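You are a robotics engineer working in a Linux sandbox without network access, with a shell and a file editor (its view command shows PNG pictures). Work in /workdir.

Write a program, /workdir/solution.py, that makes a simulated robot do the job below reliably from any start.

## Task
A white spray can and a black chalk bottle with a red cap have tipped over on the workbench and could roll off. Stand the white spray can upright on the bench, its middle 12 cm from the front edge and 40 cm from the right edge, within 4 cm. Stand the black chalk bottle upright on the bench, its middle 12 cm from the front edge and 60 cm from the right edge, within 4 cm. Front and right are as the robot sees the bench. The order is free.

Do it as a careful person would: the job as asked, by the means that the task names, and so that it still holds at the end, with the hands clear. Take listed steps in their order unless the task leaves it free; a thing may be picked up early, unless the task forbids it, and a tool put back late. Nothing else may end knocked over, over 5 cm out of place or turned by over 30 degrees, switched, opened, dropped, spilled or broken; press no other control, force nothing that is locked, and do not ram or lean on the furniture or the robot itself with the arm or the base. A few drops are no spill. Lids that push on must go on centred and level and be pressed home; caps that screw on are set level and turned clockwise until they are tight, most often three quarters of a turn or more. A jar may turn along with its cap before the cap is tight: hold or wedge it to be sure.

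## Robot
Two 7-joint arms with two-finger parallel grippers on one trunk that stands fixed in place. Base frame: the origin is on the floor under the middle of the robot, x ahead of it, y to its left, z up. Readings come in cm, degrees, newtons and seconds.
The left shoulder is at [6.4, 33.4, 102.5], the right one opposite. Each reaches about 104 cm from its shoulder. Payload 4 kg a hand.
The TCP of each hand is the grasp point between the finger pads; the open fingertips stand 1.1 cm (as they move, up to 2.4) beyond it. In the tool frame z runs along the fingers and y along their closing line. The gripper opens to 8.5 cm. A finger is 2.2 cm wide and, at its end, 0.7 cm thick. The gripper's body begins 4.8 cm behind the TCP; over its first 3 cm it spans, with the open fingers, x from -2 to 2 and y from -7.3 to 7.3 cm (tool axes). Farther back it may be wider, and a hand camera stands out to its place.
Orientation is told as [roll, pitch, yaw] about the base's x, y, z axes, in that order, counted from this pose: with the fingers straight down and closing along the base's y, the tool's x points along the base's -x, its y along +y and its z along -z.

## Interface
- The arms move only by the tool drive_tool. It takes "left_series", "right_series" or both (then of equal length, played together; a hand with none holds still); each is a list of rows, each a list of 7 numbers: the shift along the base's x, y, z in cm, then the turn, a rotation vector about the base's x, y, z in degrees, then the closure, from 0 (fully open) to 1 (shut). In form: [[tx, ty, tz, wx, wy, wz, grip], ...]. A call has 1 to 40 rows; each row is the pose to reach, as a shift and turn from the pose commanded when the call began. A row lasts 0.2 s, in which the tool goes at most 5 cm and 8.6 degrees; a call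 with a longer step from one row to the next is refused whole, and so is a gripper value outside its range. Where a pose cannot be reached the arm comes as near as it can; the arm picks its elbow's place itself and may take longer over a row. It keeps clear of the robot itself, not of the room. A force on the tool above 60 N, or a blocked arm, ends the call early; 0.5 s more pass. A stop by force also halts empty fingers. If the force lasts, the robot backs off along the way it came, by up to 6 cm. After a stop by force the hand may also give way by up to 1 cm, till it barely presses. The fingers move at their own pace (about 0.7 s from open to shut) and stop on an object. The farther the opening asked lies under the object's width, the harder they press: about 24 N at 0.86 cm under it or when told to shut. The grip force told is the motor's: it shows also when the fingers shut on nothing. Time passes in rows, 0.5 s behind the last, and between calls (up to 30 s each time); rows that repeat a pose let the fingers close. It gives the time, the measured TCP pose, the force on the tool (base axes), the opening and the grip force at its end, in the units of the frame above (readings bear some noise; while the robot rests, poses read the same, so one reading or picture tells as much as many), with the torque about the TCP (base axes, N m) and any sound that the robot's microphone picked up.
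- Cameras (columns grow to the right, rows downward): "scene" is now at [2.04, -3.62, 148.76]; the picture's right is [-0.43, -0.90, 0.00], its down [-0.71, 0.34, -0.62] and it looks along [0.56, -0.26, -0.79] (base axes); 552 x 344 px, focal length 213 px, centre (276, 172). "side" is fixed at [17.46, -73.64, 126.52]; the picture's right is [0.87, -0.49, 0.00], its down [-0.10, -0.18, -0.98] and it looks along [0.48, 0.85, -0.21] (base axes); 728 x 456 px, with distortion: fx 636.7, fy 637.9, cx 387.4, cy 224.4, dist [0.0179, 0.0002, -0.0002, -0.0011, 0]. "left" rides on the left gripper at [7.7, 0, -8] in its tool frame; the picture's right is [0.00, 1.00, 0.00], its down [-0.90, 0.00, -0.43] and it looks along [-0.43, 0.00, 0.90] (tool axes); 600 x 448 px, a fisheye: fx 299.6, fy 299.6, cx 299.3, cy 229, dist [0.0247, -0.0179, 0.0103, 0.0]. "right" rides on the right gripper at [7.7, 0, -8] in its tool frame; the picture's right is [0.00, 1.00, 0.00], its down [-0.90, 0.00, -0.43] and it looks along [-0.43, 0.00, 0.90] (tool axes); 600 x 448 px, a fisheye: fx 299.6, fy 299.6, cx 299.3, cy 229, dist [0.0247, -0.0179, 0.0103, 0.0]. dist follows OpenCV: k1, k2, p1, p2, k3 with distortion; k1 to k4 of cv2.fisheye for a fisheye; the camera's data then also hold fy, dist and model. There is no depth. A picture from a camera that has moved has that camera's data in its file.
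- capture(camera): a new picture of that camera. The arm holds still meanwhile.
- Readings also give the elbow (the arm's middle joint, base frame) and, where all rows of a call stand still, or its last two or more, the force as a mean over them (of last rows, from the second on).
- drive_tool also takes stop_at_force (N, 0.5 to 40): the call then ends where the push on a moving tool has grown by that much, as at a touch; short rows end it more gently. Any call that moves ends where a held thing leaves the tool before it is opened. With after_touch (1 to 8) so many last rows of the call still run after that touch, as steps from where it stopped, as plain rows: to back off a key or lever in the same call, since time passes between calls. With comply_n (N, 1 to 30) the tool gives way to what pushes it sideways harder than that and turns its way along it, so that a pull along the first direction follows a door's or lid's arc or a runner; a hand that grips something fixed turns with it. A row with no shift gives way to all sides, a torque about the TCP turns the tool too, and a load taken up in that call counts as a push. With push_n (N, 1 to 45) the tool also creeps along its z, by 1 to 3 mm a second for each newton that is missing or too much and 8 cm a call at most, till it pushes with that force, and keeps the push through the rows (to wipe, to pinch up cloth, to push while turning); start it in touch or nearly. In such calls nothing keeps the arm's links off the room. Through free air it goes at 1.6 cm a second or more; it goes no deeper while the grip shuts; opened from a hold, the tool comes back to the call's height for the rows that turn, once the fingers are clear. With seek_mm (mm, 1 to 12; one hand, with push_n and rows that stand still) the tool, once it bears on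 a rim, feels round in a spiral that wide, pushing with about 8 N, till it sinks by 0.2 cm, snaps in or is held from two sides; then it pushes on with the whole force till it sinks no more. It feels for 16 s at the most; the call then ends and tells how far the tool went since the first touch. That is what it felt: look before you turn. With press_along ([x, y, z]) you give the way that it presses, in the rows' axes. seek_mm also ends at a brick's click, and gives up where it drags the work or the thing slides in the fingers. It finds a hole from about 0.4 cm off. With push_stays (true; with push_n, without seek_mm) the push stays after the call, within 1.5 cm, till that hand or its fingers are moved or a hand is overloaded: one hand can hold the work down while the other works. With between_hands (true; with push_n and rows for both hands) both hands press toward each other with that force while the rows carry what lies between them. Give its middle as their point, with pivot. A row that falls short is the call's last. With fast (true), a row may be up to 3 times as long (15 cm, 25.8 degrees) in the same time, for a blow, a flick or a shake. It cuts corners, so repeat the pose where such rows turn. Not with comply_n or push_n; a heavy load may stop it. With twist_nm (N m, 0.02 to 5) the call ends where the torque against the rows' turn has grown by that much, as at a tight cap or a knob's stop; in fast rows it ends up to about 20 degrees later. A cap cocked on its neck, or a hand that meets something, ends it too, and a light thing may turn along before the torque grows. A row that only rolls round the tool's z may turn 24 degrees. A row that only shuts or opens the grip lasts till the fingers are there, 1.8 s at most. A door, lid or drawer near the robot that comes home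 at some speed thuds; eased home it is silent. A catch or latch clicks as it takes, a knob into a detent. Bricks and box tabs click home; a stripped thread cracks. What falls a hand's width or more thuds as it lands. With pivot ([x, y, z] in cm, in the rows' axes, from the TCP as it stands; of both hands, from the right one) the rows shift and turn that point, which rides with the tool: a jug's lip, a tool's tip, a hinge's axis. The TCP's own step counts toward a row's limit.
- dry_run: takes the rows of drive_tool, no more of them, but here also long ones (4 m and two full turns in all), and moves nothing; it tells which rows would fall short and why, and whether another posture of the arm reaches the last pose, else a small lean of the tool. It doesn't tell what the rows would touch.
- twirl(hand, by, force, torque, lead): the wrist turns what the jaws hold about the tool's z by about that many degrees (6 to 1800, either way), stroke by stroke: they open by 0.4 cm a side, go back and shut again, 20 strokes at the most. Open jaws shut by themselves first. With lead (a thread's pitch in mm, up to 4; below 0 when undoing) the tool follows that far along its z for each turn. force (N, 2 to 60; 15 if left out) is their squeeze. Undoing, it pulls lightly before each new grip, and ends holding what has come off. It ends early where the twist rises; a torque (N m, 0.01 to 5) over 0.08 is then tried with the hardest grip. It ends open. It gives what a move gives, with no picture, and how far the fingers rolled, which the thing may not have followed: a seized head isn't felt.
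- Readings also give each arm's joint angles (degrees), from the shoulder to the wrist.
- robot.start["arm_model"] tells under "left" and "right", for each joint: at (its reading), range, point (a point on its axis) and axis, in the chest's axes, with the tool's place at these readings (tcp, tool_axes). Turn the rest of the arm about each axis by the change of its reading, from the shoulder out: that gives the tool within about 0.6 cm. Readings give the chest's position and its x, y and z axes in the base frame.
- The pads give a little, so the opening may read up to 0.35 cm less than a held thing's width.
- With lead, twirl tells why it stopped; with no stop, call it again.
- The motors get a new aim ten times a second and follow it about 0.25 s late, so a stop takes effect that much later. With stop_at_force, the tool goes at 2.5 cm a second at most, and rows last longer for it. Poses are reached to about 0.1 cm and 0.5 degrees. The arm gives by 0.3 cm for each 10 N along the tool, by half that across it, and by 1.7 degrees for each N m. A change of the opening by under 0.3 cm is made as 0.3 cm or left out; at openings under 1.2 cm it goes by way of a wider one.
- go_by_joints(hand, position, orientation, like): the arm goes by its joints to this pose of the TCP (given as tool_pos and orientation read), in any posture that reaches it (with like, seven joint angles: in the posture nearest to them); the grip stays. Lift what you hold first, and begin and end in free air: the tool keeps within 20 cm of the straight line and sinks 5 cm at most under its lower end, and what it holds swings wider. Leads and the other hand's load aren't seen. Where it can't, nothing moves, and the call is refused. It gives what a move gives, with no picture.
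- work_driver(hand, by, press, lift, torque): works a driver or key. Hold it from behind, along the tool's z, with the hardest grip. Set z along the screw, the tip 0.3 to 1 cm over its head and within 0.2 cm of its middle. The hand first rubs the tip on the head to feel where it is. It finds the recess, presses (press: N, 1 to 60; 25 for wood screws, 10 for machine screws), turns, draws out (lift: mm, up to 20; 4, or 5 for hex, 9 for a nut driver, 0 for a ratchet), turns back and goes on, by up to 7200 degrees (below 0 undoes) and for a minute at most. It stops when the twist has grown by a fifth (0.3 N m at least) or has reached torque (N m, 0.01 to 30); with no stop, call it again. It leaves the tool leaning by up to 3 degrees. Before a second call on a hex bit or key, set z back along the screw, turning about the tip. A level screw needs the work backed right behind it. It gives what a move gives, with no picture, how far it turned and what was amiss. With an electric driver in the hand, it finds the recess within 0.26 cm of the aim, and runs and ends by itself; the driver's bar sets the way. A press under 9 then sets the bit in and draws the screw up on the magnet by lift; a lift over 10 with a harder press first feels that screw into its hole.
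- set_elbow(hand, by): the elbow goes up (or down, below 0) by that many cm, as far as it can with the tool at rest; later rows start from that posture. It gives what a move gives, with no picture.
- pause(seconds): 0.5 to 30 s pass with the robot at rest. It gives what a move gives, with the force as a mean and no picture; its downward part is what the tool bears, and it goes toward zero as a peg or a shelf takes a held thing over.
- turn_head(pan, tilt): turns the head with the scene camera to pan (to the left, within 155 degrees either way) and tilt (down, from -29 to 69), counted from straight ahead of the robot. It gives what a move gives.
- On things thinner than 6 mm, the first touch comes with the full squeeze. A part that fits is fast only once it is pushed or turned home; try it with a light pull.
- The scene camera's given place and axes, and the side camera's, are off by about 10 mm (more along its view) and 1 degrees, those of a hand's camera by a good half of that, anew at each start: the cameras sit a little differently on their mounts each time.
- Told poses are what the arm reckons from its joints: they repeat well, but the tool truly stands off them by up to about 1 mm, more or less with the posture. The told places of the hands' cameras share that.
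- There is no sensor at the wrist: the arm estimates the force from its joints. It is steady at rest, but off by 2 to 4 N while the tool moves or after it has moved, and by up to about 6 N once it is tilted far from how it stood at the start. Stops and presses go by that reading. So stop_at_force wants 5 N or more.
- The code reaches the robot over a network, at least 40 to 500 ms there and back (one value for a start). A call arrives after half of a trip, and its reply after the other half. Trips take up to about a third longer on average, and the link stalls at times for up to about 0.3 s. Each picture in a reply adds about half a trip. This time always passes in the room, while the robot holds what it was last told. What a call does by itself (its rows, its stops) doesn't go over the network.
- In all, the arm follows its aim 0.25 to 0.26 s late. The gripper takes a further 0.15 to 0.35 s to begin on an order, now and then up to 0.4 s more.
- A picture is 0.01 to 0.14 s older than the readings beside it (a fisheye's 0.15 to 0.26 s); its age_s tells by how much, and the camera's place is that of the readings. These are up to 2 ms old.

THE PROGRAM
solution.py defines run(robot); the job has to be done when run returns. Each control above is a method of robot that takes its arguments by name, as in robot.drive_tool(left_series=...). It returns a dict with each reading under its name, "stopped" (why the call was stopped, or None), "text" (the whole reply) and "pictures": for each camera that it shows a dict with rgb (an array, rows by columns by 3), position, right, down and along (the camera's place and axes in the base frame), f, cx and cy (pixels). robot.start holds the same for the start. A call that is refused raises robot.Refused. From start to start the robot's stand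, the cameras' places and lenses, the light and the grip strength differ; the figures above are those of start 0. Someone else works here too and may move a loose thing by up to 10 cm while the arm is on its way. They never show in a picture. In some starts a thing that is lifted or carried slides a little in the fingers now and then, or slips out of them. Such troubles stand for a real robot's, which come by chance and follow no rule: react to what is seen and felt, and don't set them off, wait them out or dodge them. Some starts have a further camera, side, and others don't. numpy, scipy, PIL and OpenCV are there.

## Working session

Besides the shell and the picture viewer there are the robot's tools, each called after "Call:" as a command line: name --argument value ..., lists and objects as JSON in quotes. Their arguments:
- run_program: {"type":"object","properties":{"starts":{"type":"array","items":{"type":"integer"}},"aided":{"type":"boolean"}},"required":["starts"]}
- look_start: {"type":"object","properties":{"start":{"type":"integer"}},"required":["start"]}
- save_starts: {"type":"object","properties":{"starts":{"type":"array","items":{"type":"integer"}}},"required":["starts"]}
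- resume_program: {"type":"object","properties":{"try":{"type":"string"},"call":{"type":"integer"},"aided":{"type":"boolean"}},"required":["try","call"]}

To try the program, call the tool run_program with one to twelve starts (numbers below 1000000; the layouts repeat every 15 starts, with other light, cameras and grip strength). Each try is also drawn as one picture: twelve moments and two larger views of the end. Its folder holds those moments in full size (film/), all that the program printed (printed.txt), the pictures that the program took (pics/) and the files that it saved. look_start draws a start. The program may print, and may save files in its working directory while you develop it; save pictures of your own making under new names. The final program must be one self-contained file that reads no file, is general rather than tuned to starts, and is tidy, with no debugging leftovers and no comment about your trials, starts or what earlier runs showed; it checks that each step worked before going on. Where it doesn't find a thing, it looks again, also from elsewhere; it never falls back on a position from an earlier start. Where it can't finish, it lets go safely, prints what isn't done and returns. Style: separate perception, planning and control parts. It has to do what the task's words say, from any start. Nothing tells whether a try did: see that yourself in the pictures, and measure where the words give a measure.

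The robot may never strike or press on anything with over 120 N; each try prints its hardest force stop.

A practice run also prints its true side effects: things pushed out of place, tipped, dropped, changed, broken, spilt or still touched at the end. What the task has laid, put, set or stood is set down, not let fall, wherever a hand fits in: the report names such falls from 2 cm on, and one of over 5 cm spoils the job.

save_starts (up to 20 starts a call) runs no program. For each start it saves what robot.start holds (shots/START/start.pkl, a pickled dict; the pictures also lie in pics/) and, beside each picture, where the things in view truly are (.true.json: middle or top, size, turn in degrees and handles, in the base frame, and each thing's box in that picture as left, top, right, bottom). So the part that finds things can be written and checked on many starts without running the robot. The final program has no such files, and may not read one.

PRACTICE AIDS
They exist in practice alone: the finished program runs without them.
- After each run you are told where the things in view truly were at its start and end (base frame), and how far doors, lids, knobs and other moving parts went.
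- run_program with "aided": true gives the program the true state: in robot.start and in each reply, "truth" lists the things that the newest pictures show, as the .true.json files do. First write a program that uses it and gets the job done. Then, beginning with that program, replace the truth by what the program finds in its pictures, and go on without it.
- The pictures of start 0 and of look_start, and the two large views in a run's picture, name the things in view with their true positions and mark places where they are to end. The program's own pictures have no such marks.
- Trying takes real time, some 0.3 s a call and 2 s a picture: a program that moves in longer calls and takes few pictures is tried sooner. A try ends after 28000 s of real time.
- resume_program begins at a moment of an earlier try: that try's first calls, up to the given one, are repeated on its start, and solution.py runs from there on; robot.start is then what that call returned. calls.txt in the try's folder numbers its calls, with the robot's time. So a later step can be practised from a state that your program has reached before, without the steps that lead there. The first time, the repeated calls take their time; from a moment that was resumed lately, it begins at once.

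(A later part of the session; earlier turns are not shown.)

```bash
cd /workdir; cat src/d1_arms.py
```

```text
# ======================================================================================
# Planning
# ======================================================================================

class Arm:
    """Kinematics of one arm for batches of joint angles."""
    LEVER = 30.0    # a miss by this length weighs as much as one by a radian
    BENT = np.array([0.0, 0.5, 0.0, 1.0, 0.0, 1.2, 0.0])

    def __init__(self, start, hand):
        model = start["arm_model"][hand]
        chest = Pose(np.array(start["chest position"]), np.array(start["chest axes"]).T)
        self.rest = np.radians(model["at"])
        self.low, self.high = np.radians(model["range"]).T
        self.points = chest.place(np.array(model["point"]))
        self.hinges = unit(np.array(model["axis"]) @ chest.R.T)
        tool_axes = np.array(model["tool_axes"]) @ chest.R.T
        self.tool = Pose(chest.place(np.array([model["tcp"]]))[0], frame(tool_axes[2], tool_axes[0]))
        self.shoulder = self.points[1]
        self.reach = norm(self.points[3] - self.points[1]) + norm(self.points[5] - self.points[3])
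        self.wrist_length = norm(self.tool.p - self.points[5])

    def forward(self, q):
        """The tool's pose, and a point and the axis of each joint."""
        rotation, shift = np.broadcast_to(np.eye(3), (len(q), 3, 3)), np.zeros((len(q), 3))
        points, hinges = [], []
        for point, hinge, angle in zip(self.points, self.hinges, (q - self.rest).T):
            points.append(rotation @ point + shift)
            hinges.append(rotation @ hinge)
            rotation = rotation @ turn(hinge * angle[:, None])
            shift = points[-1] - rotation @ point
        return Pose(rotation @ self.tool.p + shift, rotation @ self.tool.R), np.stack(points, 1), np.stack(hinges, 1)

    def solve(self, q, goal, steps, ease=0.0):
        """Joint angles for the goals by the least change from q, as the robot picks them; and the miss.

        With ease, the elbow also rises and the joints leave their ends.
        """
        for step in range(steps + 1):
            tool, points, hinges = self.forward(q)
            miss = np.concatenate([(goal.p - tool.p) / self.LEVER, turn_vector(goal.R @ inverse(tool.R))], -1)
            if step == steps:
                return q, norm(miss) * self.LEVER
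            jacobian = np.concatenate([np.cross(hinges, tool.p[:, None] - points) / self.LEVER, hinges], -1)
            drift = 0.15 * (np.exp((self.low - q) / 0.2) - np.exp((q - self.high) / 0.2))
            drift[:, :3] += 0.003 * np.cross(hinges[:, :3], points[:, 3:4] - points[:, :3])[..., 2]
            rest = miss - apply(inverse(jacobian), ease * drift)
            gram = inverse(jacobian) @ jacobian + 1e-3 * np.eye(6)
            change = ease * drift + (jacobian @ np.linalg.solve(gram, rest[..., None]))[..., 0]
            change *= np.minimum(1.0, 0.5 / np.maximum(np.abs(change).max(-1, keepdims=True), 1e-9))
            q = np.clip(q + change, self.low, self.high)

    def slack(self, q, miss):
        """The least angle that a joint has left; negative where the pose is missed."""
        return np.where(miss < 0.5, np.minimum(q - self.low, self.high - q).min(-1), -1.0)

    def spare_reach(self, poses):
        return self.reach - norm(poses.backed(self.wrist_length).p - self.shoulder)

    def outward(self, points):
        return unit(level(points - self.shoulder))

    def leaning(self, points, lean, twist):
        """Tool poses that lean away from the shoulder; with no twist the camera is on the far side."""
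        outward, lean = self.outward(points), np.asarray(lean)[..., None]
        along = outward * np.sin(lean) - UP * np.cos(lean)
        return Pose(points, turn(along * np.asarray(twist)[..., None]) @ frame(along, outward + UP * lean))

    def posture(self, goals):
        """Elbow-up joint angles for each goal, and their slack."""
        q = np.tile(self.BENT, (len(goals), 1))
        q[:, 0] = swing(self.outward(self.forward(q[:1])[0].p), self.outward(goals.p))[:, 2] * self.hinges[0, 2]
        q, miss = self.solve(q, goals, 20, ease=1.0)
        return q, self.slack(q, miss)

    def follow(self, q, paths):
        """Joint angles along each path (paths by steps), and the least slack on each."""
        q = np.broadcast_to(q, (len(paths), 7))
        postures, slacks = [], []
        for step in range(paths.p.shape[1]):
            q, miss = self.solve(q, paths[:, step], 4)
            postures.append(q)
            slacks.append(self.slack(q, miss))
        return np.stack(postures, 1), np.stack(slacks, 1)

    def links(self, q):
        """Centres of balls of BALL_RADIUS that cover the arm from its upper half to the flange."""
        points = self.forward(q.reshape(-1, 7))[1]
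        spans = [(1, 3, (0.5, 0.75)), (3, 5, (0, 0.25, 0.5, 0.75)), (5, 6, (0, 0.4, 0.7))]
        balls = [points[:, a] + (points[:, b] - points[:, a]) * share for a, b, shares in spans for share in shares]
        return np.stack(balls, 1).reshape(q.shape[:-1] + (len(balls), 3))


class Obstacles:
    """What a hand has to keep clear of: the bench with its clutter, round things and the other arm."""

    def __init__(self, relief, things, balls):
        self.relief, self.things, self.balls = relief, things, balls

    def including(self, thing):
        return Obstacles(self.relief, self.things + [thing], self.balls)

    def clearance(self, points):
        """The least distance from any of the points (last batch axis) to an obstacle."""
        room = self.relief.clearance(points)
        for thing in self.things:
            room = np.minimum(room, thing.distance(points))
        sparse = points[..., ::1 + points.shape[-2] // 40, :]
        return np.minimum(room.min(-1), norm(sparse[..., None, :] - self.balls).min((-1, -2)) - BALL_RADIUS - 2.0)

    def arm_clearance(self, arm, q, poses):
        hand = self.clearance(poses.place(np.concatenate(gripper_parts(FULL_OPENING))))
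        return np.minimum(hand, self.clearance(arm.links(q)) - BALL_RADIUS)


def varied(cost, traits, count):
    """Indices of cheap candidates, best first; each one taken makes those with traits near to its own cost more."""
    cost, chosen = np.array(cost), []
    while len(chosen) < count and np.isfinite(cost).any():
        chosen.append(np.argmin(cost))
        cost += 0.6 * ramp(norm(traits - traits[chosen[-1]]), 1.0, 0.0)
        cost[chosen[-1]] = np.inf
    return np.array(chosen, int)


def wanted_clearance(room, path, margin):
    """The margin to keep along paths; it grows from what there is at their two ends."""
    from_start = room[:, :1] + 0.3 * norm(path.p - path.p[:, :1])
    from_end = room[:, -1:] + 0.3 * norm(path.p - path.p[:, -1:])
    return np.minimum(margin, np.minimum(from_start, from_end) - 0.3)


def curved_paths(arm, start, goal, winding, rise, pull, lean):
    """Paths between poses, and their twists about the tool. Midway they bulge up, in and lean outward."""
    share = np.linspace(0, 1, 25)
    progress = (1 - np.cos(np.pi * ramp(share, 0.12, 0.88)))[:, None] / 2
    bump = np.minimum(1, 4 * np.minimum(share, 1 - share))[:, None]
    tip = swing(start.R[:, 2], goal.R[:, 2])
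    twist = turn_vector((turn(tip) @ start.R).T @ goal.R)[2] + 2 * np.pi * winding
    line = start.p + (goal.p - start.p) * progress
    outward = arm.outward(line)
    axes = (turn(np.cross(outward, UP) * bump * lean[:, None, None]) @ turn(tip * progress)
            @ start.R @ turn(UP * progress * twist[:, None, None]))
    return Pose(line + bump * (rise[:, None, None] * UP - pull[:, None, None] * outward), axes), twist


def plan_route(arm, q, goal, obstacles):
    """A path for the empty hand through free air, from posture q to the goal; or None."""
    winding, rise, pull, lean = combinations((0, -1, 1), (0, 8, 16, 26), (0, 10), (0, 0.35))
    paths, twist = curved_paths(arm, arm.forward(q[None])[0][0], goal, winding, rise, pull, lean)
    postures, slack = arm.follow(q, paths)
    room = obstacles.arm_clearance(arm, postures, paths)
    fine = (room >= wanted_clearance(room, paths, 4.0)).all(1) & (slack[:, 3:].min(1) > 0.03)
    cost = rise + pull + 15 * lean + 10 * np.abs(twist) - 60 * np.minimum(slack[:, 3:].min(1), 0.25)
    return paths[np.argmin(np.where(fine, cost, np.inf))] if fine.any() else None


def is_workable(arm, q, path, obstacles):
    """Whether the arm, from posture q, follows the path off its joints' ends and with its links clear."""
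    postures, slack = arm.follow(q, path[None])
    return slack.min() > 0.05 and obstacles.clearance(arm.links(postures)).min() > BALL_RADIUS + 2.0


def plan_viewpoints(arm, lens, mount, target, extent, obstacles, count):
    """Tool poses from which the hand's camera sees a patch round the target from well spread places."""
    azimuth, spread, lean, twist = combinations(np.arange(12) * np.pi / 6, (4, 11, 18), (0.15, 0.4, 0.65, 0.9),
                                                (-1.5, -0.8, 0, 0.8, 1.5))
    eye = target + heading(azimuth) * spread[:, None] + UP * (22 + 0.4 * extent)
    axes = arm.leaning(eye, lean, twist).R
    poses = Pose(eye - apply(axes, mount.p), axes)
    patch = target + np.concatenate([heading(np.arange(10) * np.pi / 5) * extent * part for part in (0.2, 0.6, 1.0)])
    seen = lens.sees(Pose(eye, axes @ mount.R).local(patch)).mean(-1)
    q, slack = arm.posture(poses)
    fine = (slack > 0.15) & (arm.spare_reach(poses) > 1.5) & (seen > 0.6)
    fine[fine] = obstacles.arm_clearance(arm, q[fine], poses[fine]) > 5.0
    poses, eye, merit = poses[fine], eye[fine], (25 * seen - np.abs(twist))[fine]
    chosen, apart = [], -0.3 * norm(level(eye - target))
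    for _ in range(min(count, len(poses))):
        chosen.append(np.argmax(merit + np.minimum(apart, 13.0)))
        apart = norm(eye[:, None] - eye[chosen]).min(1)
    return [poses[index] for index in chosen]


def plan_watchpoints(arm, mount, thing, holder, obstacles):
    """Tool poses, best first, from which the camera looks down past the side of the other hand at what it holds."""
    azimuth, elevation, distance, roll = combinations(np.arange(24) * np.pi / 12, (0.6, 0.75, 0.9, 1.05), (31, 39),
                                                      np.arange(8) * np.pi / 4)
    back = heading(azimuth) * np.cos(elevation)[:, None] + UP * np.sin(elevation)[:, None]
    axes = frame(-back, UP) @ turn(UP * roll[:, None]) @ mount.R.T
    eye = thing.middle + back * distance[:, None]
    poses = Pose(eye - apply(axes, mount.p), axes)
    q, slack = arm.posture(poses)
    sight = thing.middle + back[:, None] * np.linspace(15, 39, 7)[:, None]
    blocked = norm(sight[:, :, None] - obstacles.balls).min((1, 2)) < BALL_RADIUS + 3.0
    fine = (slack > 0.15) & (arm.spare_reach(poses) > 1.5) & ~blocked
    fine[fine] = obstacles.arm_clearance(arm, q[fine], poses[fine]) > 5.5
    top = thing.skin()[:, 2].max()
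    backdrop = (top - obstacles.relief.top) * norm(level(eye - thing.middle)) / (eye[:, 2] - top)
    merit = (np.abs(back @ holder.R[:, 1]) + 1.2 * np.minimum(back @ holder.R[:, 2], 0.0) - 0.4 * np.maximum(back[:, 0], 0)
             - 0.012 * backdrop - 0.008 * distance - 0.03 * np.abs(q[:, 6]) - 0.3 * shortfall(slack, 0.5))
    chosen = []
    while fine.any() and len(chosen) < 6:
        chosen.append(np.argmax(np.where(fine, merit, -np.inf)))
        fine &= norm(eye - eye[chosen[-1]]) > 10.0
    return [poses[index] for index in chosen]
```

```bash
cd /workdir; cat src/d2_moves.py src/e_control.py
```

```text
APPROACH = 10.0    # length of the hand's straight way to a thing and away from it
HOVER = 2.2        # height of a carried thing over the bench and over its place
LEAP = 3.3         # its height over clutter, which it must not catch if it sags in the fingers
LIFT = 3.0         # how far a thing is raised, at the least, before it is carried off
EASY = 7.5         # a move that costs less is taken without looking for a way round


@dataclass
class Grasps(Batch):
    pose: Pose
    q: np.ndarray
    opening: np.ndarray
    cost: np.ndarray


@dataclass
class Move:
    """How one hand takes a thing and brings it over its target."""
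    hand: str
    opening: float
    grasp: Pose
    carry: Pose
    target: Thing
    cost: float
    route: Pose = None    # the empty hand's way to the grasp

    def rehearsal(self):
        """The hand's whole path: to the thing, to the target and away again."""
        place = self.carry[-1].shifted(-UP * HOVER)
        return chain(*([self.route[2::2]] if self.route else []), self.carry, place, drawn_back(place))


def cheapest_first(moves):
    return sorted(moves, key=lambda move: move.cost)


def drawn_back(poses):
    """Where the hand comes from to reach these poses, and goes to from them: back along its fingers, never down."""
    return poses.shifted(np.maximum(-APPROACH * poses.R[..., 2], (-np.inf, -np.inf, 0.0)))


def comfort_cost(arm, poses, slack):
    return 3 * shortfall(arm.spare_reach(poses), 4.0) + 3 * shortfall(slack, 0.35)


def arm_cost(arm, obstacles, poses):
    """Postures for working at these poses, and the cost of getting near the arm's limits or its links near obstacles."""
    q, slack = arm.posture(poses)
    back, miss = arm.solve(q, drawn_back(poses), 6)
    slack = np.minimum(slack, arm.slack(back, miss))
    room = obstacles.clearance(np.concatenate([arm.links(q), arm.links(back)], 1)) - BALL_RADIUS
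    return q, np.where((slack > 0.1) & (room > 2.5), comfort_cost(arm, poses, slack) + 3 * shortfall(room, 5.0), np.inf)


def hand_cost(obstacles, poses, width, opening):
    """Cost of how near the hand gets to obstacles as it comes to these poses and works its fingers there."""
    shut, wide = gripper_parts(width), gripper_parts(opening)
    fingers = np.concatenate(shut[:2] + [part - UP * back for part in wide[:2] for back in (0, 1.5)])
    fingers = np.maximum(poses.place(fingers), (-np.inf, -np.inf, obstacles.relief.top + 1.3))
    body = np.concatenate([pose.place(np.concatenate(wide[2:])) for pose in (poses, drawn_back(poses))], 1)
    lowest = poses.place(np.concatenate(shut))[..., 2].min(-1) - obstacles.relief.top
    finger_room, body_room = obstacles.clearance(fingers), obstacles.clearance(body)
    cost = 5 * shortfall(finger_room, 0.9) + 5 * shortfall(body_room, 3.2) + 2 * shortfall(lowest, 0.8)
    return np.where((lowest > 0.25) & (finger_room > -0.7) & (body_room > 0.3), cost, np.inf)


def plan_grasps(arm, thing, obstacles, failed):
    """A varied choice of grasps across the thing's body. Deep ones near its centre of mass cost least."""
    shape, width = thing.shape, 2 * thing.shape.radius
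    rolls = np.radians(np.arange(-21, 22, 7) if thing.lies else np.arange(0, 360, 20))
    roll, slant, side, height, stand_off = combinations(
        rolls, np.radians(np.arange(-45, 53, 7.5)), (1, -1), np.linspace(*shape.holds, 5), np.arange(-0.5, 1.2, 0.4))
    radial = heading(roll) @ frame(thing.axis, UP if thing.lies else heading(0.0)).T
    along = -radial * np.cos(slant)[:, None] - thing.axis * np.sin(slant)[:, None]
    poses = Pose(thing.at(height) + radial * stand_off[:, None], frame(along, side[:, None] * thing.axis))
    cost = 4 * shortfall(fingertip(width) - stand_off, 2.6) + 30 * ((height - shape.balance) / shape.length) ** 2
    for pose in failed:
        cost += 4 * ramp(norm(poses.p - pose.p) + 5 * norm(along - pose.R[:, 2]), 3.0, 0.5)

    keep = arm.spare_reach(poses) > 0.7
    keep[keep] = thing.distance(poses[keep].place(np.concatenate(gripper_parts(width)[4:]))).min(-1) > 0.35
    poses, cost = poses[keep], cost[keep]
    openings = width + np.array([1.1, 2.2])
    by_opening = np.stack([hand_cost(obstacles, poses, width, opening) for opening in openings]) + [[0.6], [0.0]]
    keep = np.isfinite(by_opening.min(0))
    q, strain = arm_cost(arm, obstacles, poses[keep])
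    grasps = Grasps(poses[keep], q, openings[by_opening.argmin(0)][keep], (cost + by_opening.min(0))[keep] + strain)
    return grasps[varied(grasps.cost, 3 * grasps.pose.R.reshape(-1, 9), 120)]


def placing_poses(grasp, thing, target):
    """Tool poses (spins by grasps) that bring the held thing to the target, spun about its own axis."""
    held = Pose(thing.base, frame(thing.axis, -grasp.R[..., 2]))
    if target.lies:
        spins, zero = np.radians([-10, 0, 10]), UP
    else:
        spins, zero = np.radians(np.arange(0, 360, 15)), turn(swing(thing.axis, target.axis)) @ held.R[0, :, 0]
    rotation = (frame(target.axis, zero) @ turn(UP * spins[:, None]))[:, None] @ inverse(held.R)
    return Pose(target.base + apply(rotation, grasp.p - thing.base), rotation @ grasp.R)


def carry_paths(start, end, winding, shift_end, yaw_start, tip_start):
    """Paths that keep the fingers' closing line level; the last three say when each part of the motion is made."""
    share = np.linspace(0, 1, 25)
    first, last = (Rotation.from_matrix(pose.R).as_euler("ZXY").T[..., None] for pose in (start, end))
    change = (last - first + np.pi) % (2 * np.pi) - np.pi
    shifted, tipped = ramp(share, 0, shift_end[:, None]), ramp(share, tip_start[:, None], 1)
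    yaw = first[0] + (change[0] + 2 * np.pi * winding[:, None]) * ramp(share - yaw_start[:, None], 0, 0.65)
    roll = first[1] * ramp(shifted, 0.5, 0.1) + last[1] * ramp(share, 0.75, 1)
    axes = turn(yaw[..., None] * UP) @ turn(roll[..., None] * (1, 0, 0))
    axes = axes @ turn((first[2] + change[2] * tipped)[..., None] * (0, 1, 0))
    return Pose(start.p[:, None] + (end.p - start.p)[:, None] * np.stack([shifted, shifted, tipped], -1), axes)


def raised_over(relief, paths, load, held):
    """The paths, raised where the load (points in the tool's frame) or the held thing would pass too low."""
    underside = held.carried_by(paths).underside()
    lack = np.concatenate([HOVER - relief.headroom(paths.place(load[:, None]), 2.0),
                           LEAP * (relief.bare_around(underside) < 1.0) - relief.headroom(underside, 1.0)], -1)
    step = np.arange(lack.shape[1])
    rise = (np.maximum(lack.max(-1), 0)[:, None] - 0.12 * (step[:, None] - step) ** 2).max(-1)
    return paths.shifted(UP * rise[..., None])


def fall_risk(relief, paths, held):
    """How much harm a slip could do along each path: by time, height, clutter below, and a slanting or poor grip."""
    shape, things = held.shape, held.carried_by(paths)
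    topples = ramp(things.tilt, 0.1, 0.5)
    fallen = Thing(shape, things.base, unit(level(things.axis)) * topples[..., None])
    cluttered = ramp(relief.bare_around(fallen.underside()).min(-1), 2.5, 1.5)
    height = things.at(shape.balance)[..., 2] - relief.top - shape.radius
    off_centre, _, stand_off = np.moveaxis(held.at(shape.balance), -1, 0)
    looseness = 0.8 + 1.3 * shortfall(fingertip(2 * shape.radius) - stand_off, 2.4) + 0.2 * np.abs(off_centre)
    harm = looseness * (1 + height / 4) * (cluttered + topples * (0.2 + 3 * np.abs(paths.R[..., 2, 1])))
    return (harm[:, 1:] * path_lengths(paths, (3.0, 0.13))).sum(1)


def legs(relief, carry, held):
    """A carry that crosses clutter, cut where the grip is worth a look: after the lift and after each crossing."""
    over = relief.bare_around(held.carried_by(carry).underside()).min(-1) < 2.0
    left = path_lengths(carry, (3.0, 0.13))[::-1].cumsum()[::-1]
    crossed = [step for step in range(5, len(left)) if over[step - 2:step].all() and not over[step] and left[step] > 3]
    cuts = [0] + [2] * bool(over[3:].any()) + crossed + [len(left)]
    return [carry[first + 1:last + 1] for first, last in zip(cuts, cuts[1:])]


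def plan_carries(hand, arm, grasps, thing, targets, obstacles, lift):
    """Moves that lift the thing from one of the grasps and carry it over one of the targets (pose, cost)."""
    width = 2 * thing.shape.radius
    if not len(grasps.cost) or not targets:
        return []
    options = [placing_poses(grasps.pose, thing, target) for target, _ in targets]
    places = chain(*options)
    goal = np.concatenate([np.full(option.p.size // 3, number) for number, option in enumerate(options)])
    grip = np.arange(len(places)) % len(grasps.cost)
    keep = arm.spare_reach(places.shifted(UP * HOVER)) > 1.0
    places, goal, grip = places[keep], goal[keep], grip[keep]
    cost = (grasps.cost[grip] + np.array([extra for _, extra in targets])[goal] + arm_cost(arm, obstacles, places)[1]
            + hand_cost(obstacles, places, width, width + 2.2))
    turned = turn_vector(places.R @ inverse(grasps.pose.R[grip]))
    chosen = varied(cost + 0.7 * norm(turned), 2 * places.R.reshape(-1, 9), 30)
    if not len(chosen):
        return []

    pick, slanted, winding, *timing = combinations(chosen, {0, lift > 0}, (0, -1, 1), (0.5, 1), (0, 0.35), (0, 0.45))
    pick = pick.astype(int)
    start, end = grasps.pose[grip[pick]], places[pick].shifted(UP * HOVER)
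    lifted = start.shifted(lift * (UP - 0.7 * slanted[:, None] * level(start.R[..., 2])))
    paths = carry_paths(lifted, end, winding, *timing)
    keep = (path_lengths(paths, (np.inf, 1.0)).sum(1) < 5.0) & (arm.spare_reach(paths).min(1) > 0.5)
    pick, start, lifted, end, paths = pick[keep], start[keep], lifted[keep], end[keep], paths[keep]
    if not len(pick):
        return []

    hand_points = np.tile(np.concatenate(gripper_parts(width)), (len(pick), 1, 1))
    load = np.concatenate([start.local(thing.skin(8)), hand_points], 1)
    held = thing.seen_from(start[:, None])
    paths = raised_over(obstacles.relief, paths, load, held)
    postures, slack = arm.follow(grasps.q[grip[pick]], paths)
    room = np.minimum(obstacles.clearance(paths.place(load[:, None])),
                      obstacles.clearance(arm.links(postures)) - BALL_RADIUS - 1.5).min(1)
    total = (cost[pick] + 0.1 * norm(level(lifted.p - start.p)) + 4 * shortfall(room, 2.0)
             + comfort_cost(arm, paths, slack).max(1) + 0.04 * fall_risk(obstacles.relief, paths, held))
    total[(slack.min(1) < 0.06) | (room < 1.0)] = np.inf
    return [Move(hand, grasps.opening[grip[pick[i]]], start[i], chain(start[i], lifted[i], paths[i], end[i]),
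                 targets[goal[pick[i]]][0], total[i]) for i in varied(total, 2 * end.R.reshape(-1, 9), 12)]


def standing_targets(goal, obstacles):
    """The goal, or a spot within its tolerance where clutter is in the way, with its cost."""
    shifts = np.concatenate([[np.zeros(3)], heading(np.arange(12) * np.pi / 6) * 2.5])
    room = obstacles.clearance((goal.skin() + UP * 1.5) + shifts[:, None])
    best = np.argmin(shortfall(room, 1.2) + 0.02 * norm(shifts))
    return [(replace(goal, base=goal.base + shifts[best]), 0.0)] if room[best] > 0.6 else []


def lying_targets(goal, corner, obstacles):
    """Clear poses near the goal in which to lay a thing down for a new grasp, with their costs.

    A thing that could roll off the front edge costs more.
    """
    shape, near = goal.shape, goal.base
    middles = flat_grid(near - 24, near + 25, 2.0, near[2] + shape.radius).reshape(-1, 3)
    middles = middles[(corner.local(middles)[:, :2] > shape.length / 4 + 8).all(1)]
    targets = []
    for angle in np.arange(12) * np.pi / 6:
        axis = corner.R @ heading(angle)
        spots = Thing(shape, middles - axis * shape.length / 2, axis)
        room = np.min([obstacles.relief.bare_around(spots.underside())]
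                      + [0.5 * other.distance(spots.underside()) for other in obstacles.things], (0, 2)) - shape.radius
        rolling = 1.5 * np.sin(angle) ** 2 * ramp(corner.local(middles)[:, 0], 28, 12)
        cost = np.where(room > 0.5, rolling + 2 * shortfall(room, 4.0) + 0.08 * norm(level(middles - near)), np.inf)
        if np.isfinite(cost).any():
            targets.append((Thing(shape, spots.base[cost.argmin()], axis), rolling[cost.argmin()]))
    return targets


class MovePlanner:
    """Plans how to bring a thing to its goal; postures and obstacles are given for each hand."""

    def __init__(self, arms, postures, obstacles, failed_grasps):
        self.arms, self.postures, self.obstacles, self.failed_grasps = arms, postures, obstacles, failed_grasps

    def grasps(self, thing):
        return {hand: plan_grasps(self.arms[hand], thing, self.obstacles[hand], self.failed_grasps) for hand in HANDS}

    def carries(self, thing, grasps, targets):
        return cheapest_first(move for hand in HANDS for move in plan_carries(
            hand, self.arms[hand], grasps[hand], thing, targets, self.obstacles[hand], LIFT))

    def routed(self, moves, thing):
        """Yield those moves, with a route added, that the arm can get to and carry out."""
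        for move in moves:
            arm, q, obstacles = self.arms[move.hand], self.postures[move.hand], self.obstacles[move.hand]
            move = replace(move, route=plan_route(arm, q, drawn_back(move.grasp), obstacles.including(thing)))
            if move.route and is_workable(arm, q, move.rehearsal(), obstacles):
                yield move

    def moves(self, thing, goal, corner):
        """Yield moves to try in turn: straight to the goal, or first to a pose from which that is easier."""
        upright, grasps = standing_targets(goal, self.obstacles["left"]), self.grasps(thing)
        direct = self.carries(thing, grasps, upright)
        yield from self.routed([move for move in direct if move.cost < EASY], thing)
        moves = [move for move in direct if move.cost >= EASY]
        detours = [self.carries(thing, grasps, [(target, cost)])[:4]
                   for target, cost in lying_targets(goal, corner, self.obstacles["left"])
                   if target.offset_from(thing) > 4.0]
        for first in sorted(filter(None, detours), key=lambda options: options[0].cost):
            if len(moves) >= 8 and first[0].cost + 2.0 > min(move.cost for move in moves):
                break
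            laid = first[0].target
            onward = next(self.routed(self.carries(laid, self.grasps(laid), upright)[:6], laid), None)
            0 and note('   detour', laid.middle.round(), laid.axis.round(1), round(first[0].cost, 1), onward and describe(onward, laid)[:45]) #DEBUG
            if onward:
                moves += [replace(move, cost=move.cost + 1.0 + onward.cost) for move in first]
        yield from self.routed(cheapest_first(moves), thing)

# ======================================================================================
# Control
# ======================================================================================

class Hands:
    """Moves and grips through the robot's interface; keeps the newest readings."""
    BRISK, GENTLE, SLOW, CREEP = (4.0, 0.13), (3.0, 0.125), (0.9, 0.04), (0.2, 0.02)    # cm and radians a row

    def __init__(self, robot):
        self.robot, self.readings = robot, robot.start
        self.closure = dict.fromkeys(HANDS, 0.0)

    def pose(self, hand):
        turned = Rotation.from_euler("xyz", self.readings[f"{hand}_orientation"], degrees=True)
        return Pose(np.array(self.readings[f"{hand}_tool_pos"]), turned.as_matrix() @ FINGERS_DOWN)

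    def joints(self, hand):
        return np.radians(self.readings[f"{hand}_joint angles"])

    def opening(self, hand):
        return self.readings[f"{hand}_opening"]

    def is_shut(self, hand):
        return self.closure[hand] == 1.0

    def is_at(self, hand, goal, tolerance):
        pose = self.pose(hand)
        return norm(pose.p - goal.p) + 10 * norm(turn_vector(pose.R @ goal.R.T)) < tolerance

    def rows(self, hand, path):
        origin = self.pose(hand)
        turns = np.degrees(turn_vector(path.R @ origin.R.T))
        return np.column_stack([path.p - origin.p, turns, np.full(len(path), self.closure[hand])])

    def drive(self, hand, rows, **options):
        """One call; returns why it was stopped, or None."""
        self.readings = self.robot.drive_tool(**{f"{hand}_series": np.round(rows, 3).tolist()}, **options)
        return self.readings["stopped"]

    def move(self, hand, path, pace, **options):
        """Follow a path from where the hand is, easing in and out; returns why it was stopped, or None."""
        path = chain(self.pose(hand), path)
        due = np.concatenate([[0], np.cumsum(path_lengths(path, pace) + 1e-6)])
        count = int(np.ceil(due[-1])) + 2
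        speed = np.minimum(np.minimum(np.arange(count), np.arange(count)[::-1]) + 1, 3)
        times = np.minimum(np.cumsum(speed) / speed.sum() * due[-1], due[-1])
        ahead = Pose(np.column_stack([np.interp(times, due, column) for column in path.p.T]),
                     Slerp(due, Rotation.from_matrix(path.R))(times).as_matrix())
        while len(ahead):
            rows = self.rows(hand, ahead[:40])
            rows = rows[:max(1, np.cumprod(norm(rows[:, 3:6]) < 160).sum())]
            jumps = np.diff(rows[:, :6], axis=0, prepend=0)
            if norm(jumps[0, :3]) > 4.9 or norm(jumps[0, 3:]) > 8.5:
                return "fell behind its path"
            rows = rows[:np.cumprod(norm(jumps[:, 3:]) <= 8.5).sum()]
            stopped = self.drive(hand, rows, **options)
            if stopped:
                return stopped
            ahead = ahead[len(rows):]
        return None

    def can_follow(self, hand, path):
        """Whether the robot expects to reach every pose of the path."""
        picks = np.unique(np.linspace(0, len(path) - 1, 40).round().astype(int))
        try:
            reply = self.robot.dry_run(**{f"{hand}_series": np.round(self.rows(hand, path[picks]), 3).tolist()})
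        except self.robot.Refused as e: note('dry refused', e); return False #DEBUG
        except self.robot.Refused:
            return False
        note('dry', reply["text"][-170:]) #DEBUG
        return "fall short" not in reply["text"]

    def swing_to(self, hand, goal, joints):
        """Go by the joints into a given posture; returns whether the robot did."""
        angles = Rotation.from_matrix(goal.R @ FINGERS_DOWN).as_euler("xyz", degrees=True)
        try:
            self.readings = self.robot.go_by_joints(hand=hand, position=goal.p.tolist(), orientation=angles.tolist(),
                                                    like=np.degrees(joints).tolist())
        except self.robot.Refused:
            return False
        return self.is_at(hand, goal, 2.0)

    def set_opening(self, hand, opening):
        self.closure[hand] = float(np.clip(1 - opening / FULL_OPENING, 0, 1))
        self.drive(hand, [[0.0] * 6 + [self.closure[hand]]] * 3)

    def wait(self, seconds):
        self.readings = self.robot.pause(seconds=seconds)

    def picture(self, camera):
        return self.robot.capture(camera=camera)["pictures"][camera]
```

```bash
cd /workdir; cat src/f_job.py; cat dev/debug.py dev/sc_drop.py dev/build.py
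```

```text
# ======================================================================================
# The job
# ======================================================================================

class Job:
    # Where the left hand looks from, the right one mirrored: x, y, height over the shoulder, lean, twist.
    OVERVIEW = ((42, 30, 22.5, 0.5, 0.0), (48, 12, 20.5, 0.35, -0.9), (60, 22, 20.5, 0.55, 0.6),
                (54, 48, 20.5, 0.35, -0.6), (38, 50, 20.5, 0.6, 0.5))
    FARTHER = ((62, 4, 24.0, 0.8, 0.0), (70, 25, 24.0, 0.9, -0.5), (64, 50, 24.0, 0.9, 0.5), (45, 68, 24.0, 0.6, 0.0))
    PARKED = OVERVIEW[-1]

    def __init__(self, robot):
        self.hands = Hands(robot)
        self.arms = {hand: Arm(robot.start, hand) for hand in HANDS}
        self.scene = None
        self.relief = Relief(self.arms["left"].shoulder[2])    # till the bench is found: all under the shoulders
        self.cameras = {}           # each hand's lens and its place on the hand
        self.parked = set(HANDS)
        self.holder = None          # the hand that is at a thing
        self.held = None            # that thing, in the tool's frame
        self.failed_grasps = []
        self.done = set()           # what has been seen in its place since anything was last handled

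    # ---- getting about

    def station(self, hand, x, y, height, lean, twist):
        arm = self.arms[hand]
        side = np.sign(arm.shoulder[1])
        return arm.leaning(np.array([x, side * y, arm.shoulder[2] + height]), lean, side * twist)

    def usual_posture(self, hand, pose):
        return self.arms[hand].posture(pose[None])[0][0]

    def obstacles(self, hand, but=None, once_parked=False):
        """What is in the hand's way, with the other arm as it is or as it will be once parked."""
        other = OTHER[hand]
        pose, q = self.hands.pose(other), self.hands.joints(other)
        if once_parked and other not in self.parked:
            pose = self.station(other, *self.PARKED)
            q = self.usual_posture(other, pose)
        balls = np.concatenate([self.arms[other].links(q), pose.place(HAND_BALLS)])
        return Obstacles(self.relief, self.scene.known(but) if self.scene else [], balls)

    def go(self, hand, goal):
        """Bring the empty hand to a pose; returns whether it got there."""
        path = plan_route(self.arms[hand], self.hands.joints(hand), goal, self.obstacles(hand))
        if path is None:
            note('no route', hand, goal.p) #DEBUG
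            return False
        self.parked.discard(hand)
        stopped = self.hands.move(hand, path, Hands.BRISK)
        if stopped:
            raise Trouble(f"the {hand} hand was stopped on its way: {stopped}")
        return self.hands.is_at(hand, goal, 1.5)

    def travel(self, hand, goal):
        """Like go, with the other arm out of the way first, and by way of the parking place if need be."""
        self.park(OTHER[hand])
        if self.go(hand, goal):
            return True
        self.park(hand)
        return self.go(hand, goal)

    def park(self, hand):
        """Bring the hand out of the way, and its arm, whose elbow wanders as it works, into the usual posture."""
        if hand in self.parked:
            return
        goal = self.station(hand, *self.PARKED)
        if not self.go(hand, goal):
            self.rise(hand)
            self.go(hand, goal)
        note('park', hand, np.degrees(self.hands.joints(hand) - self.usual_posture(hand, goal)).round()) #DEBUG
        if np.abs(self.hands.joints(hand) - self.usual_posture(hand, goal)).max() > 0.3:
            self.swing(hand, goal)
        self.parked.add(hand)

    def rise(self, hand):
        """Lift the hand over everything on the bench, drawing it in toward its shoulder."""
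        pose, arm = self.hands.pose(hand), self.arms[hand]
        height = max(arm.shoulder[2] + 20.0 - pose.p[2], 0.0)
        self.hands.move(hand, pose.shifted((UP - 0.4 * arm.outward(pose.p)) * height), Hands.GENTLE, stop_at_force=20)

    def swing(self, hand, goal):
        if not self.hands.swing_to(hand, goal, self.usual_posture(hand, goal)):
            raise Trouble(f"the {hand} arm cannot get into its working posture")

    # ---- looking

    def view(self, hand):
        pose = self.hands.pose(hand)
        solids = [pose.place(part) for part in gripper_parts(self.hands.opening(hand))[:5]]
        if self.holder == OTHER[hand]:
            solids += [self.hands.pose(self.holder).place(part) for part in gripper_parts(self.hands.opening(self.holder))]
        view = View(hand, self.hands.picture(hand), solids)
        record(self, view) #DEBUG
        if hand not in self.cameras:
            self.cameras[hand] = view.lens, Pose(pose.local(view.pose.p[None])[0], pose.R.T @ view.pose.R)
        return self.scene.adopt(view) if self.scene else view

    def overview(self, stations):
        return [self.view(hand) for hand in HANDS for station in stations if self.travel(hand, self.station(hand, *station))]

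    def survey(self):
        """Find the bench, its edges and what lies on it."""
        for hand in HANDS:
            self.swing(hand, self.station(hand, *self.OVERVIEW[0]))
        views = self.overview(self.OVERVIEW)
        try:
            self.scene = Scene(views)
        except Trouble:
            self.scene = Scene(views + self.overview(self.FARTHER))
        self.relief = self.scene.relief
        note('scene', self.scene.corner.p, *(versus(thing) for thing in self.scene.known())) #DEBUG

    def search(self, shape):
        views = []
        for stations in (self.OVERVIEW, self.FARTHER):
            views += self.overview(stations)
            self.scene.search(shape, views)
            if self.scene.things[shape]:
                return self.scene.things[shape]
        raise Trouble(f"the {shape.name} is nowhere to be seen")

    def close_views(self, target, extent, count):
        hand = min(HANDS, key=lambda h: norm(target - self.arms[h].shoulder) + 8 * (h in self.parked))
        poses = plan_viewpoints(self.arms[hand], *self.cameras[hand], target, extent, self.obstacles(hand, None, True), count)
        return [self.view(hand) for pose in poses if self.travel(hand, pose)]

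    def inspect(self, shape):
        """Find a thing's present pose from close by."""
        for _ in range(4):
            guess = self.scene.things[shape] or self.search(shape)
            views = self.close_views(guess.middle, 8 + shape.length / 3, 5 if guess.lies else 4)
            if len(views) > 1 and self.scene.locate(shape, views, guess.middle):
                note('inspected', versus(self.scene.things[shape])) #DEBUG
                return self.scene.things[shape]
            note('not there', len(views), versus(self.scene.things[shape])) #DEBUG
        raise Trouble(f"the {shape.name} cannot be made out from close by")

    def check_grip(self):
        if self.hands.opening(self.holder) < 2 * self.held.shape.radius - 1.0:
            raise Trouble(f"the {self.held.shape.name} is no longer in the hand")

    def has_sagged(self, hand):
        """Whether the hand's own camera shows what it holds hanging lower than it did; if so, keep that pose."""
        pose = self.hands.pose(hand)
        expected = self.held.carried_by(pose)
        thing, match = fit_thing(expected, [self.view(hand)], HELD_LEEWAY, pose.R)
        self.check_grip()
        sag = (expected.underside() - thing.underside())[:, 2].max()
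        note('own', round(match, 2), 'sag', sag.round(2), versus(thing)) #DEBUG
        if match < 0.5 or sag < 1.0:
            return False
        self.held = thing.seen_from(pose)
        return True

    def held_thing(self):
        """Check the grip, and let the other hand see how the thing now sits in the fingers."""
        shape, pose, watcher = self.held.shape, self.hands.pose(self.holder), OTHER[self.holder]
        self.check_grip()
        expected = self.scene.things[shape] = self.held.carried_by(pose)
        points = plan_watchpoints(self.arms[watcher], self.cameras[watcher][1], expected, pose, self.obstacles(watcher))
        for point in [None] * (watcher not in self.parked) + points:
            if point is None or self.go(watcher, point):
                thing, match = fit_thing(expected, [self.view(watcher)], HELD_LEEWAY, pose.R, self.scene.known(shape))
                note('held', round(match, 2), 'slid', thing.offset_from(expected).round(2), self.hands.opening(self.holder), versus(thing)) #DEBUG
                if match > 0.48:
                    self.held = thing.seen_from(pose)
                    return thing
        return expected

    # ---- handling

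    def choose_move(self, thing):
        """The best planned move that the robot's own check agrees with."""
        for hand in HANDS:
            self.park(hand)
        planner = MovePlanner(self.arms, {hand: self.hands.joints(hand) for hand in HANDS},
                              {hand: self.obstacles(hand, thing.shape) for hand in HANDS}, self.failed_grasps)
        for move in planner.moves(thing, self.scene.goal(thing.shape), self.scene.corner):
            note('try', describe(move, thing)) #DEBUG
            if self.hands.can_follow(move.hand, move.rehearsal()):
                return move
        raise Trouble(f"there is no way to take the {thing.shape.name} to its place")

    def confirm(self, hand, thing, least_match):
        """Check with the hand's own camera that the thing is still where it was found."""
        seen, match = fit_thing(thing, [self.view(hand)], RESTING_LEEWAY, others=self.scene.known(thing.shape))
        note('confirm', round(match, 2), seen.offset_from(thing).round(2), versus(seen)) #DEBUG
        if match < least_match or seen.offset_from(thing) > 1.3:
            raise Trouble(f"the {thing.shape.name} is no longer where it was")

    def pick(self, move, thing):
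        hand, shape = move.hand, thing.shape
        if not self.travel(hand, drawn_back(move.grasp)):
            self.failed_grasps.append(move.grasp)
            raise Trouble(f"the hand does not get to the {shape.name}")
        self.confirm(hand, thing, 0.45)
        self.hands.set_opening(hand, move.opening)
        self.holder, self.held = hand, thing.seen_from(move.grasp)
        self.hands.move(hand, move.grasp, Hands.SLOW, stop_at_force=9)
        if not self.hands.is_at(hand, move.grasp, 0.6):
            self.failed_grasps.append(move.grasp)
            raise Trouble(f"the fingers met something on their way to the {shape.name}")
        self.confirm(hand, thing, 0.25)
        self.hands.set_opening(hand, 0.0)
        note('gripped', self.hands.opening(hand)) #DEBUG
        if abs(self.hands.opening(hand) - 2 * shape.radius) > 0.7:
            raise Trouble(f"the {shape.name} does not sit well between the fingers")

    def carry(self, hand, path):
        shape = self.held.shape
        stopped = self.hands.move(hand, path, Hands.GENTLE)
        self.scene.things[shape] = self.held.carried_by(self.hands.pose(hand))
        note('carried', stopped, self.hands.is_at(hand, path[-1], 1.0), np.degrees(self.hands.joints(hand)).round()) #DEBUG
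        if stopped:
            raise Trouble(f"carrying the {shape.name} ended early: {stopped}")

    def find_carry(self, hand, targets, lift):
        """The best way over one of the targets for the thing as it sits in the fingers now; or None."""
        arm, pose, q = self.arms[hand], self.hands.pose(hand), self.hands.joints(hand)
        grip, obstacles = Grasps(pose[None], q[None], np.zeros(1), np.zeros(1)), self.obstacles(hand, self.held.shape)
        for move in plan_carries(hand, arm, grip, self.held.carried_by(pose), targets, obstacles, lift):
            if is_workable(arm, q, move.rehearsal(), obstacles) and self.hands.can_follow(hand, move.rehearsal()):
                return move
        return None

    def bring_over(self, hand, targets, lift=0.0):
        """Carry the thing over one of the targets, by a new way if it sags in the fingers; returns which, or None."""
        for _ in range(5):
            move = self.find_carry(hand, targets, lift)
            if move is None:
                break
            *first_legs, last_leg = legs(self.relief, move.carry, self.held)
            for leg in first_legs:
                self.carry(hand, leg)
                if self.has_sagged(hand):
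                    break
            else:
                self.carry(hand, last_leg)
                return move.target
            lift = 0.0
        return None

    def set_down(self, hand, target):
        """Lower the held thing till the bench bears it, setting it straight first if it has slid."""
        def is_over(thing):
            askew = norm(swing(thing.axis, target.axis))
            return askew < (0.2 if target.lies else 0.09) and norm(level(thing.middle - target.middle)) < 1.8

        for _ in range(7):
            thing = self.held_thing()
            if not is_over(thing):
                spare = lying_targets(self.scene.goal(thing.shape), self.scene.corner, self.obstacles(hand, thing.shape))
                target = self.bring_over(hand, [(target, 0.0)]) or self.bring_over(hand, spare)
                if target is None:
                    break
                continue
            lowest = self.hands.pose(hand).shifted(-UP * (self.scene.height_of(thing) + 1.0))
            stopped = self.hands.move(hand, lowest, Hands.CREEP, stop_at_force=6)
            note('lowered', stopped, (self.hands.pose(hand).p - lowest.p).round(2), self.hands.readings[hand + '_ft_force']) #DEBUG
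            thing = self.held_thing()
            if stopped and abs(self.scene.height_of(thing)) < 0.8 and (target.lies or thing.tilt < 0.12):
                return
            self.carry(hand, self.hands.pose(hand).shifted(UP * 1.5)[None])
        raise Trouble(f"the {self.held.shape.name} cannot be set down properly")

    def release(self, hand, opening):
        """Open the fingers and draw the hand back."""
        self.scene.settle(self.held.carried_by(self.hands.pose(hand)))
        self.held = None
        self.hands.set_opening(hand, opening)
        self.hands.move(hand, drawn_back(self.hands.pose(hand)), Hands.GENTLE)
        self.hands.set_opening(hand, FULL_OPENING)
        self.holder = None
        self.park(OTHER[hand])

    def let_go(self):
        """After trouble: put down whatever is still held, and get the hand clear."""
        if not self.held:
            return
        hand, opening = self.holder, 2 * self.held.shape.radius + 1.1
        if self.hands.is_shut(hand):
            self.hands.set_opening(hand, 0.0)
            pose = self.hands.pose(hand)
            height = self.scene.height_of(self.held.carried_by(pose))
            if self.hands.opening(hand) < 1.0:
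                opening = 0.0
            elif height > 0.5:
                self.hands.move(hand, pose.shifted(-UP * (height + 1.0)), Hands.CREEP, stop_at_force=6)
        self.release(hand, opening)

    def relocate(self, thing):
        """Bring a thing one move nearer to standing at its place."""
        move = self.choose_move(thing)
        self.done.clear()
        self.pick(move, thing)
        if self.bring_over(move.hand, [(move.target, 0.0)], LIFT) is None:
            self.failed_grasps.append(move.grasp)
            raise Trouble(f"the arm cannot carry the {thing.shape.name} with this grasp")
        self.set_down(move.hand, move.target)
        self.release(move.hand, 2 * thing.shape.radius + 2.2)

    def stand(self, shape, moves):
        """Work on a thing till it is seen standing at its place, with so many moves at the most."""
        for moves_left in range(moves, -1, -1):
            try:
                thing = self.inspect(shape)
                if self.scene.is_in_place(shape):
                    self.done.add(shape)
                    return
                if moves_left:
                    self.relocate(thing)
            except Trouble as trouble:
                print(f"Setback: {trouble}.")
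                self.let_go()
                if self.scene.things[shape] is None:
                    return

    def stand_all(self):
        """Go round the things till each has been seen in its place since anything was last handled."""
        for moves in (6, 6, 4, 0):
            for shape in SHAPES:
                if shape not in self.done:
                    self.stand(shape, moves)


def run(robot):
    job = Job(robot)
    start_log(job) #DEBUG
    try:
        job.survey()
        job.stand_all()
        for hand in HANDS:
            job.park(hand)
    except (Trouble, robot.Refused) as trouble:
        print(f"Stopping: {trouble}.")
        job.let_go()
    finally: save_log() #DEBUG
    for shape in SHAPES:
        if shape not in job.done:
            print(f"Not done: the {shape.name} has not been seen standing at its place.")


import pickle, time
np.set_printoptions(precision=2, suppress=True, linewidth=170)
LOG = dict(log=[], truth={}, notes=[])
def start_log(job):
    LOG['log'].clear(); LOG['truth'].clear(); LOG['notes'].clear()
    LOG['job'] = job; LOG['start'] = {k: v for k, v in job.hands.robot.start.items() if k != 'pictures'}
    def picture(camera):
        c = job.hands.robot.capture(camera=camera)
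        LOG['now'] = c.get('truth') or []
        if not LOG['log']: note('keys', list(c))
        LOG['truth'].update({t['name']: t for t in LOG['now']})
        return c['pictures'][camera]
    job.hands.picture = picture
    LOG['drives'] = []; drive0 = job.hands.drive
    def drive(hand, rows, **o):
        q0, p0 = job.hands.joints(hand), job.hands.pose(hand)
        st = drive0(hand, rows, **o)
        LOG['drives'].append(dict(hand=hand, q0=q0, p=p0.p, R=p0.R, rows=np.array(rows), q1=job.hands.joints(hand), stopped=st, text=job.hands.readings['text']))
        if st and 'as much as was asked' not in st or 'out of reach' in job.hands.readings['text'] or 'sound' in job.hands.readings['text']: note('!!', st, [l for l in job.hands.readings['text'].splitlines() if 'reach' in l or 'sound' in l])
        return st
    job.hands.drive = drive
def record(job, view):
    LOG['log'].append(dict(camera=view.camera, picture=view.picture, truth=LOG['now'], solids=view.solids, holder=job.holder, held=job.held and (job.held.shape.name, job.held.base, job.held.axis),
                           readings={k: v for k, v in job.hands.readings.items() if k != 'pictures'}))
def note(*a):
    line = f"{LOG['job'].hands.readings['time_s']:.0f}s v{len(LOG['log']) - 1} " + ' '.join(map(str, a))
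    LOG['notes'].append(line); open('notes.txt', 'a').write(line + '\n')
def true_thing(shape, tr=None):
    tr = tr or LOG['truth']
    n, c, h = ('fly spray can', 'fly spray cap', 11.8) if shape is CAN else ('chalk bottle', 'chalk bottle cap', 5.35)
    if n not in tr: return None
    t = tr[n]; y, tilt = np.radians([t['yaw'], t['tilt']])
    a = np.array([-np.sin(y) * np.sin(tilt), np.cos(y) * np.sin(tilt), np.cos(tilt)])
    if c in tr:
        d = np.array(tr[c]['centre']) - t['centre']
        if abs(norm(d) - (11.2 if shape is CAN else 4.8)) < 0.4 and unit(d) @ a < 0.9995: a = unit(unit(level(d)) * np.sin(tilt) + UP * np.cos(tilt))
    return Thing(shape, np.array(t['centre']) - a * h, a)
def versus(thing):
    if thing is None: return 'None'
    s = f"{thing.shape.name.split()[-1]} {thing.middle.round(1)} {thing.axis.round(2)}"
    t = true_thing(thing.shape)
    if t is not None: s += f" err {(thing.middle - t.middle).round(2)} {np.degrees(norm(swing(thing.axis, t.axis))):.1f}deg"
    h = LOG['job'].holder
    if t is not None and h:
        r = t.seen_from(LOG['job'].hands.pose(h)); s += f" inhand {r.at(r.shape.balance).round(1)} {np.degrees(np.arcsin(r.axis[1:])).round(1)}"
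    return s
def describe(m, th):
    z = m.grasp.R[:, 2]; r = unit(-z + th.axis * (z @ th.axis)); e = m.carry[-1]
    return f"{m.hand} c{m.cost:.1f} t{np.degrees(np.arcsin(-z@th.axis)):.0f} phi{np.degrees(np.arcsin(r@np.cross(UP,th.axis))):.0f} cam{np.sign(m.grasp.R[:,0]@th.axis):.0f} s{(m.grasp.p-th.base)@th.axis:.1f} b{(m.grasp.p-th.base)@r:.1f} o{m.opening:.1f} endz{e.R[:,2].round(2)} tgt{m.target.middle.round(0)}{m.target.axis.round(1)}"
def save_log():
    sc = LOG['job'].scene
    pickle.dump(dict(start=LOG['start'], log=LOG['log'], drives=LOG['drives'], cal=sc and (sc.top, sc.errors, sc.wood), corner=sc and (sc.corner.p, sc.corner.R), heights=sc and sc.relief.heights), open('log.pkl', 'wb'))

# ---- practice scenario: let each thing fall once somewhere on its way
_carry = Job.carry
_rng = np.random.default_rng()
_left = {}
def carry(self, hand, path):
    shape = self.held.shape
    if len(LOG['notes']) and not hasattr(self, 'drops'): self.drops = {CAN: _rng.uniform(1, 20), BOTTLE: _rng.uniform(1, 14)}
    if self.drops.get(shape) is not None and len(path) > 3:
        full = chain(self.hands.pose(hand), path); due = np.cumsum(path_lengths(full, Hands.GENTLE))
        if due[-1] > self.drops[shape]:
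            k = int(np.searchsorted(due, self.drops[shape])); self.drops[shape] = None
            drive0 = self.hands.drive
            def drive(h, rows, **o):
                rows = np.array(rows); rows[-3:, 6] = 1 - (2 * shape.radius + 0.3) / 8.5
                return drive0(h, rows, **o)
            self.hands.drive = drive
            self.hands.move(hand, path[:k + 2], Hands.GENTLE); self.hands.drive = drive0
            t = self.scene.things[shape] = self.held.carried_by(self.hands.pose(hand))
            note('!! DROP', t.middle.round(), t.axis.round(1), 'low', round(self.scene.height_of(t), 1))
            raise Trouble('dropped on purpose')
        self.drops[shape] -= due[-1]
    return _carry(self, hand, path)
Job.carry = carry
import glob,sys
final='final' in sys.argv
s=''.join(open(f).read() for f in sorted(glob.glob('/workdir/src/*.py')))
if final: s=''.join(l for l in s.splitlines(True) if '#DEBUG' not in l)
else: s+=open('/workdir/dev/debug.py').read()
s+=''.join(open(f'/workdir/dev/{a}.py').read() for a in sys.argv[1:] if a.startswith('sc_'))
compile(s,'solution.py','exec'); open('/workdir/solution.py','w').write(s); print(len(s.splitlines()),'lines')
```

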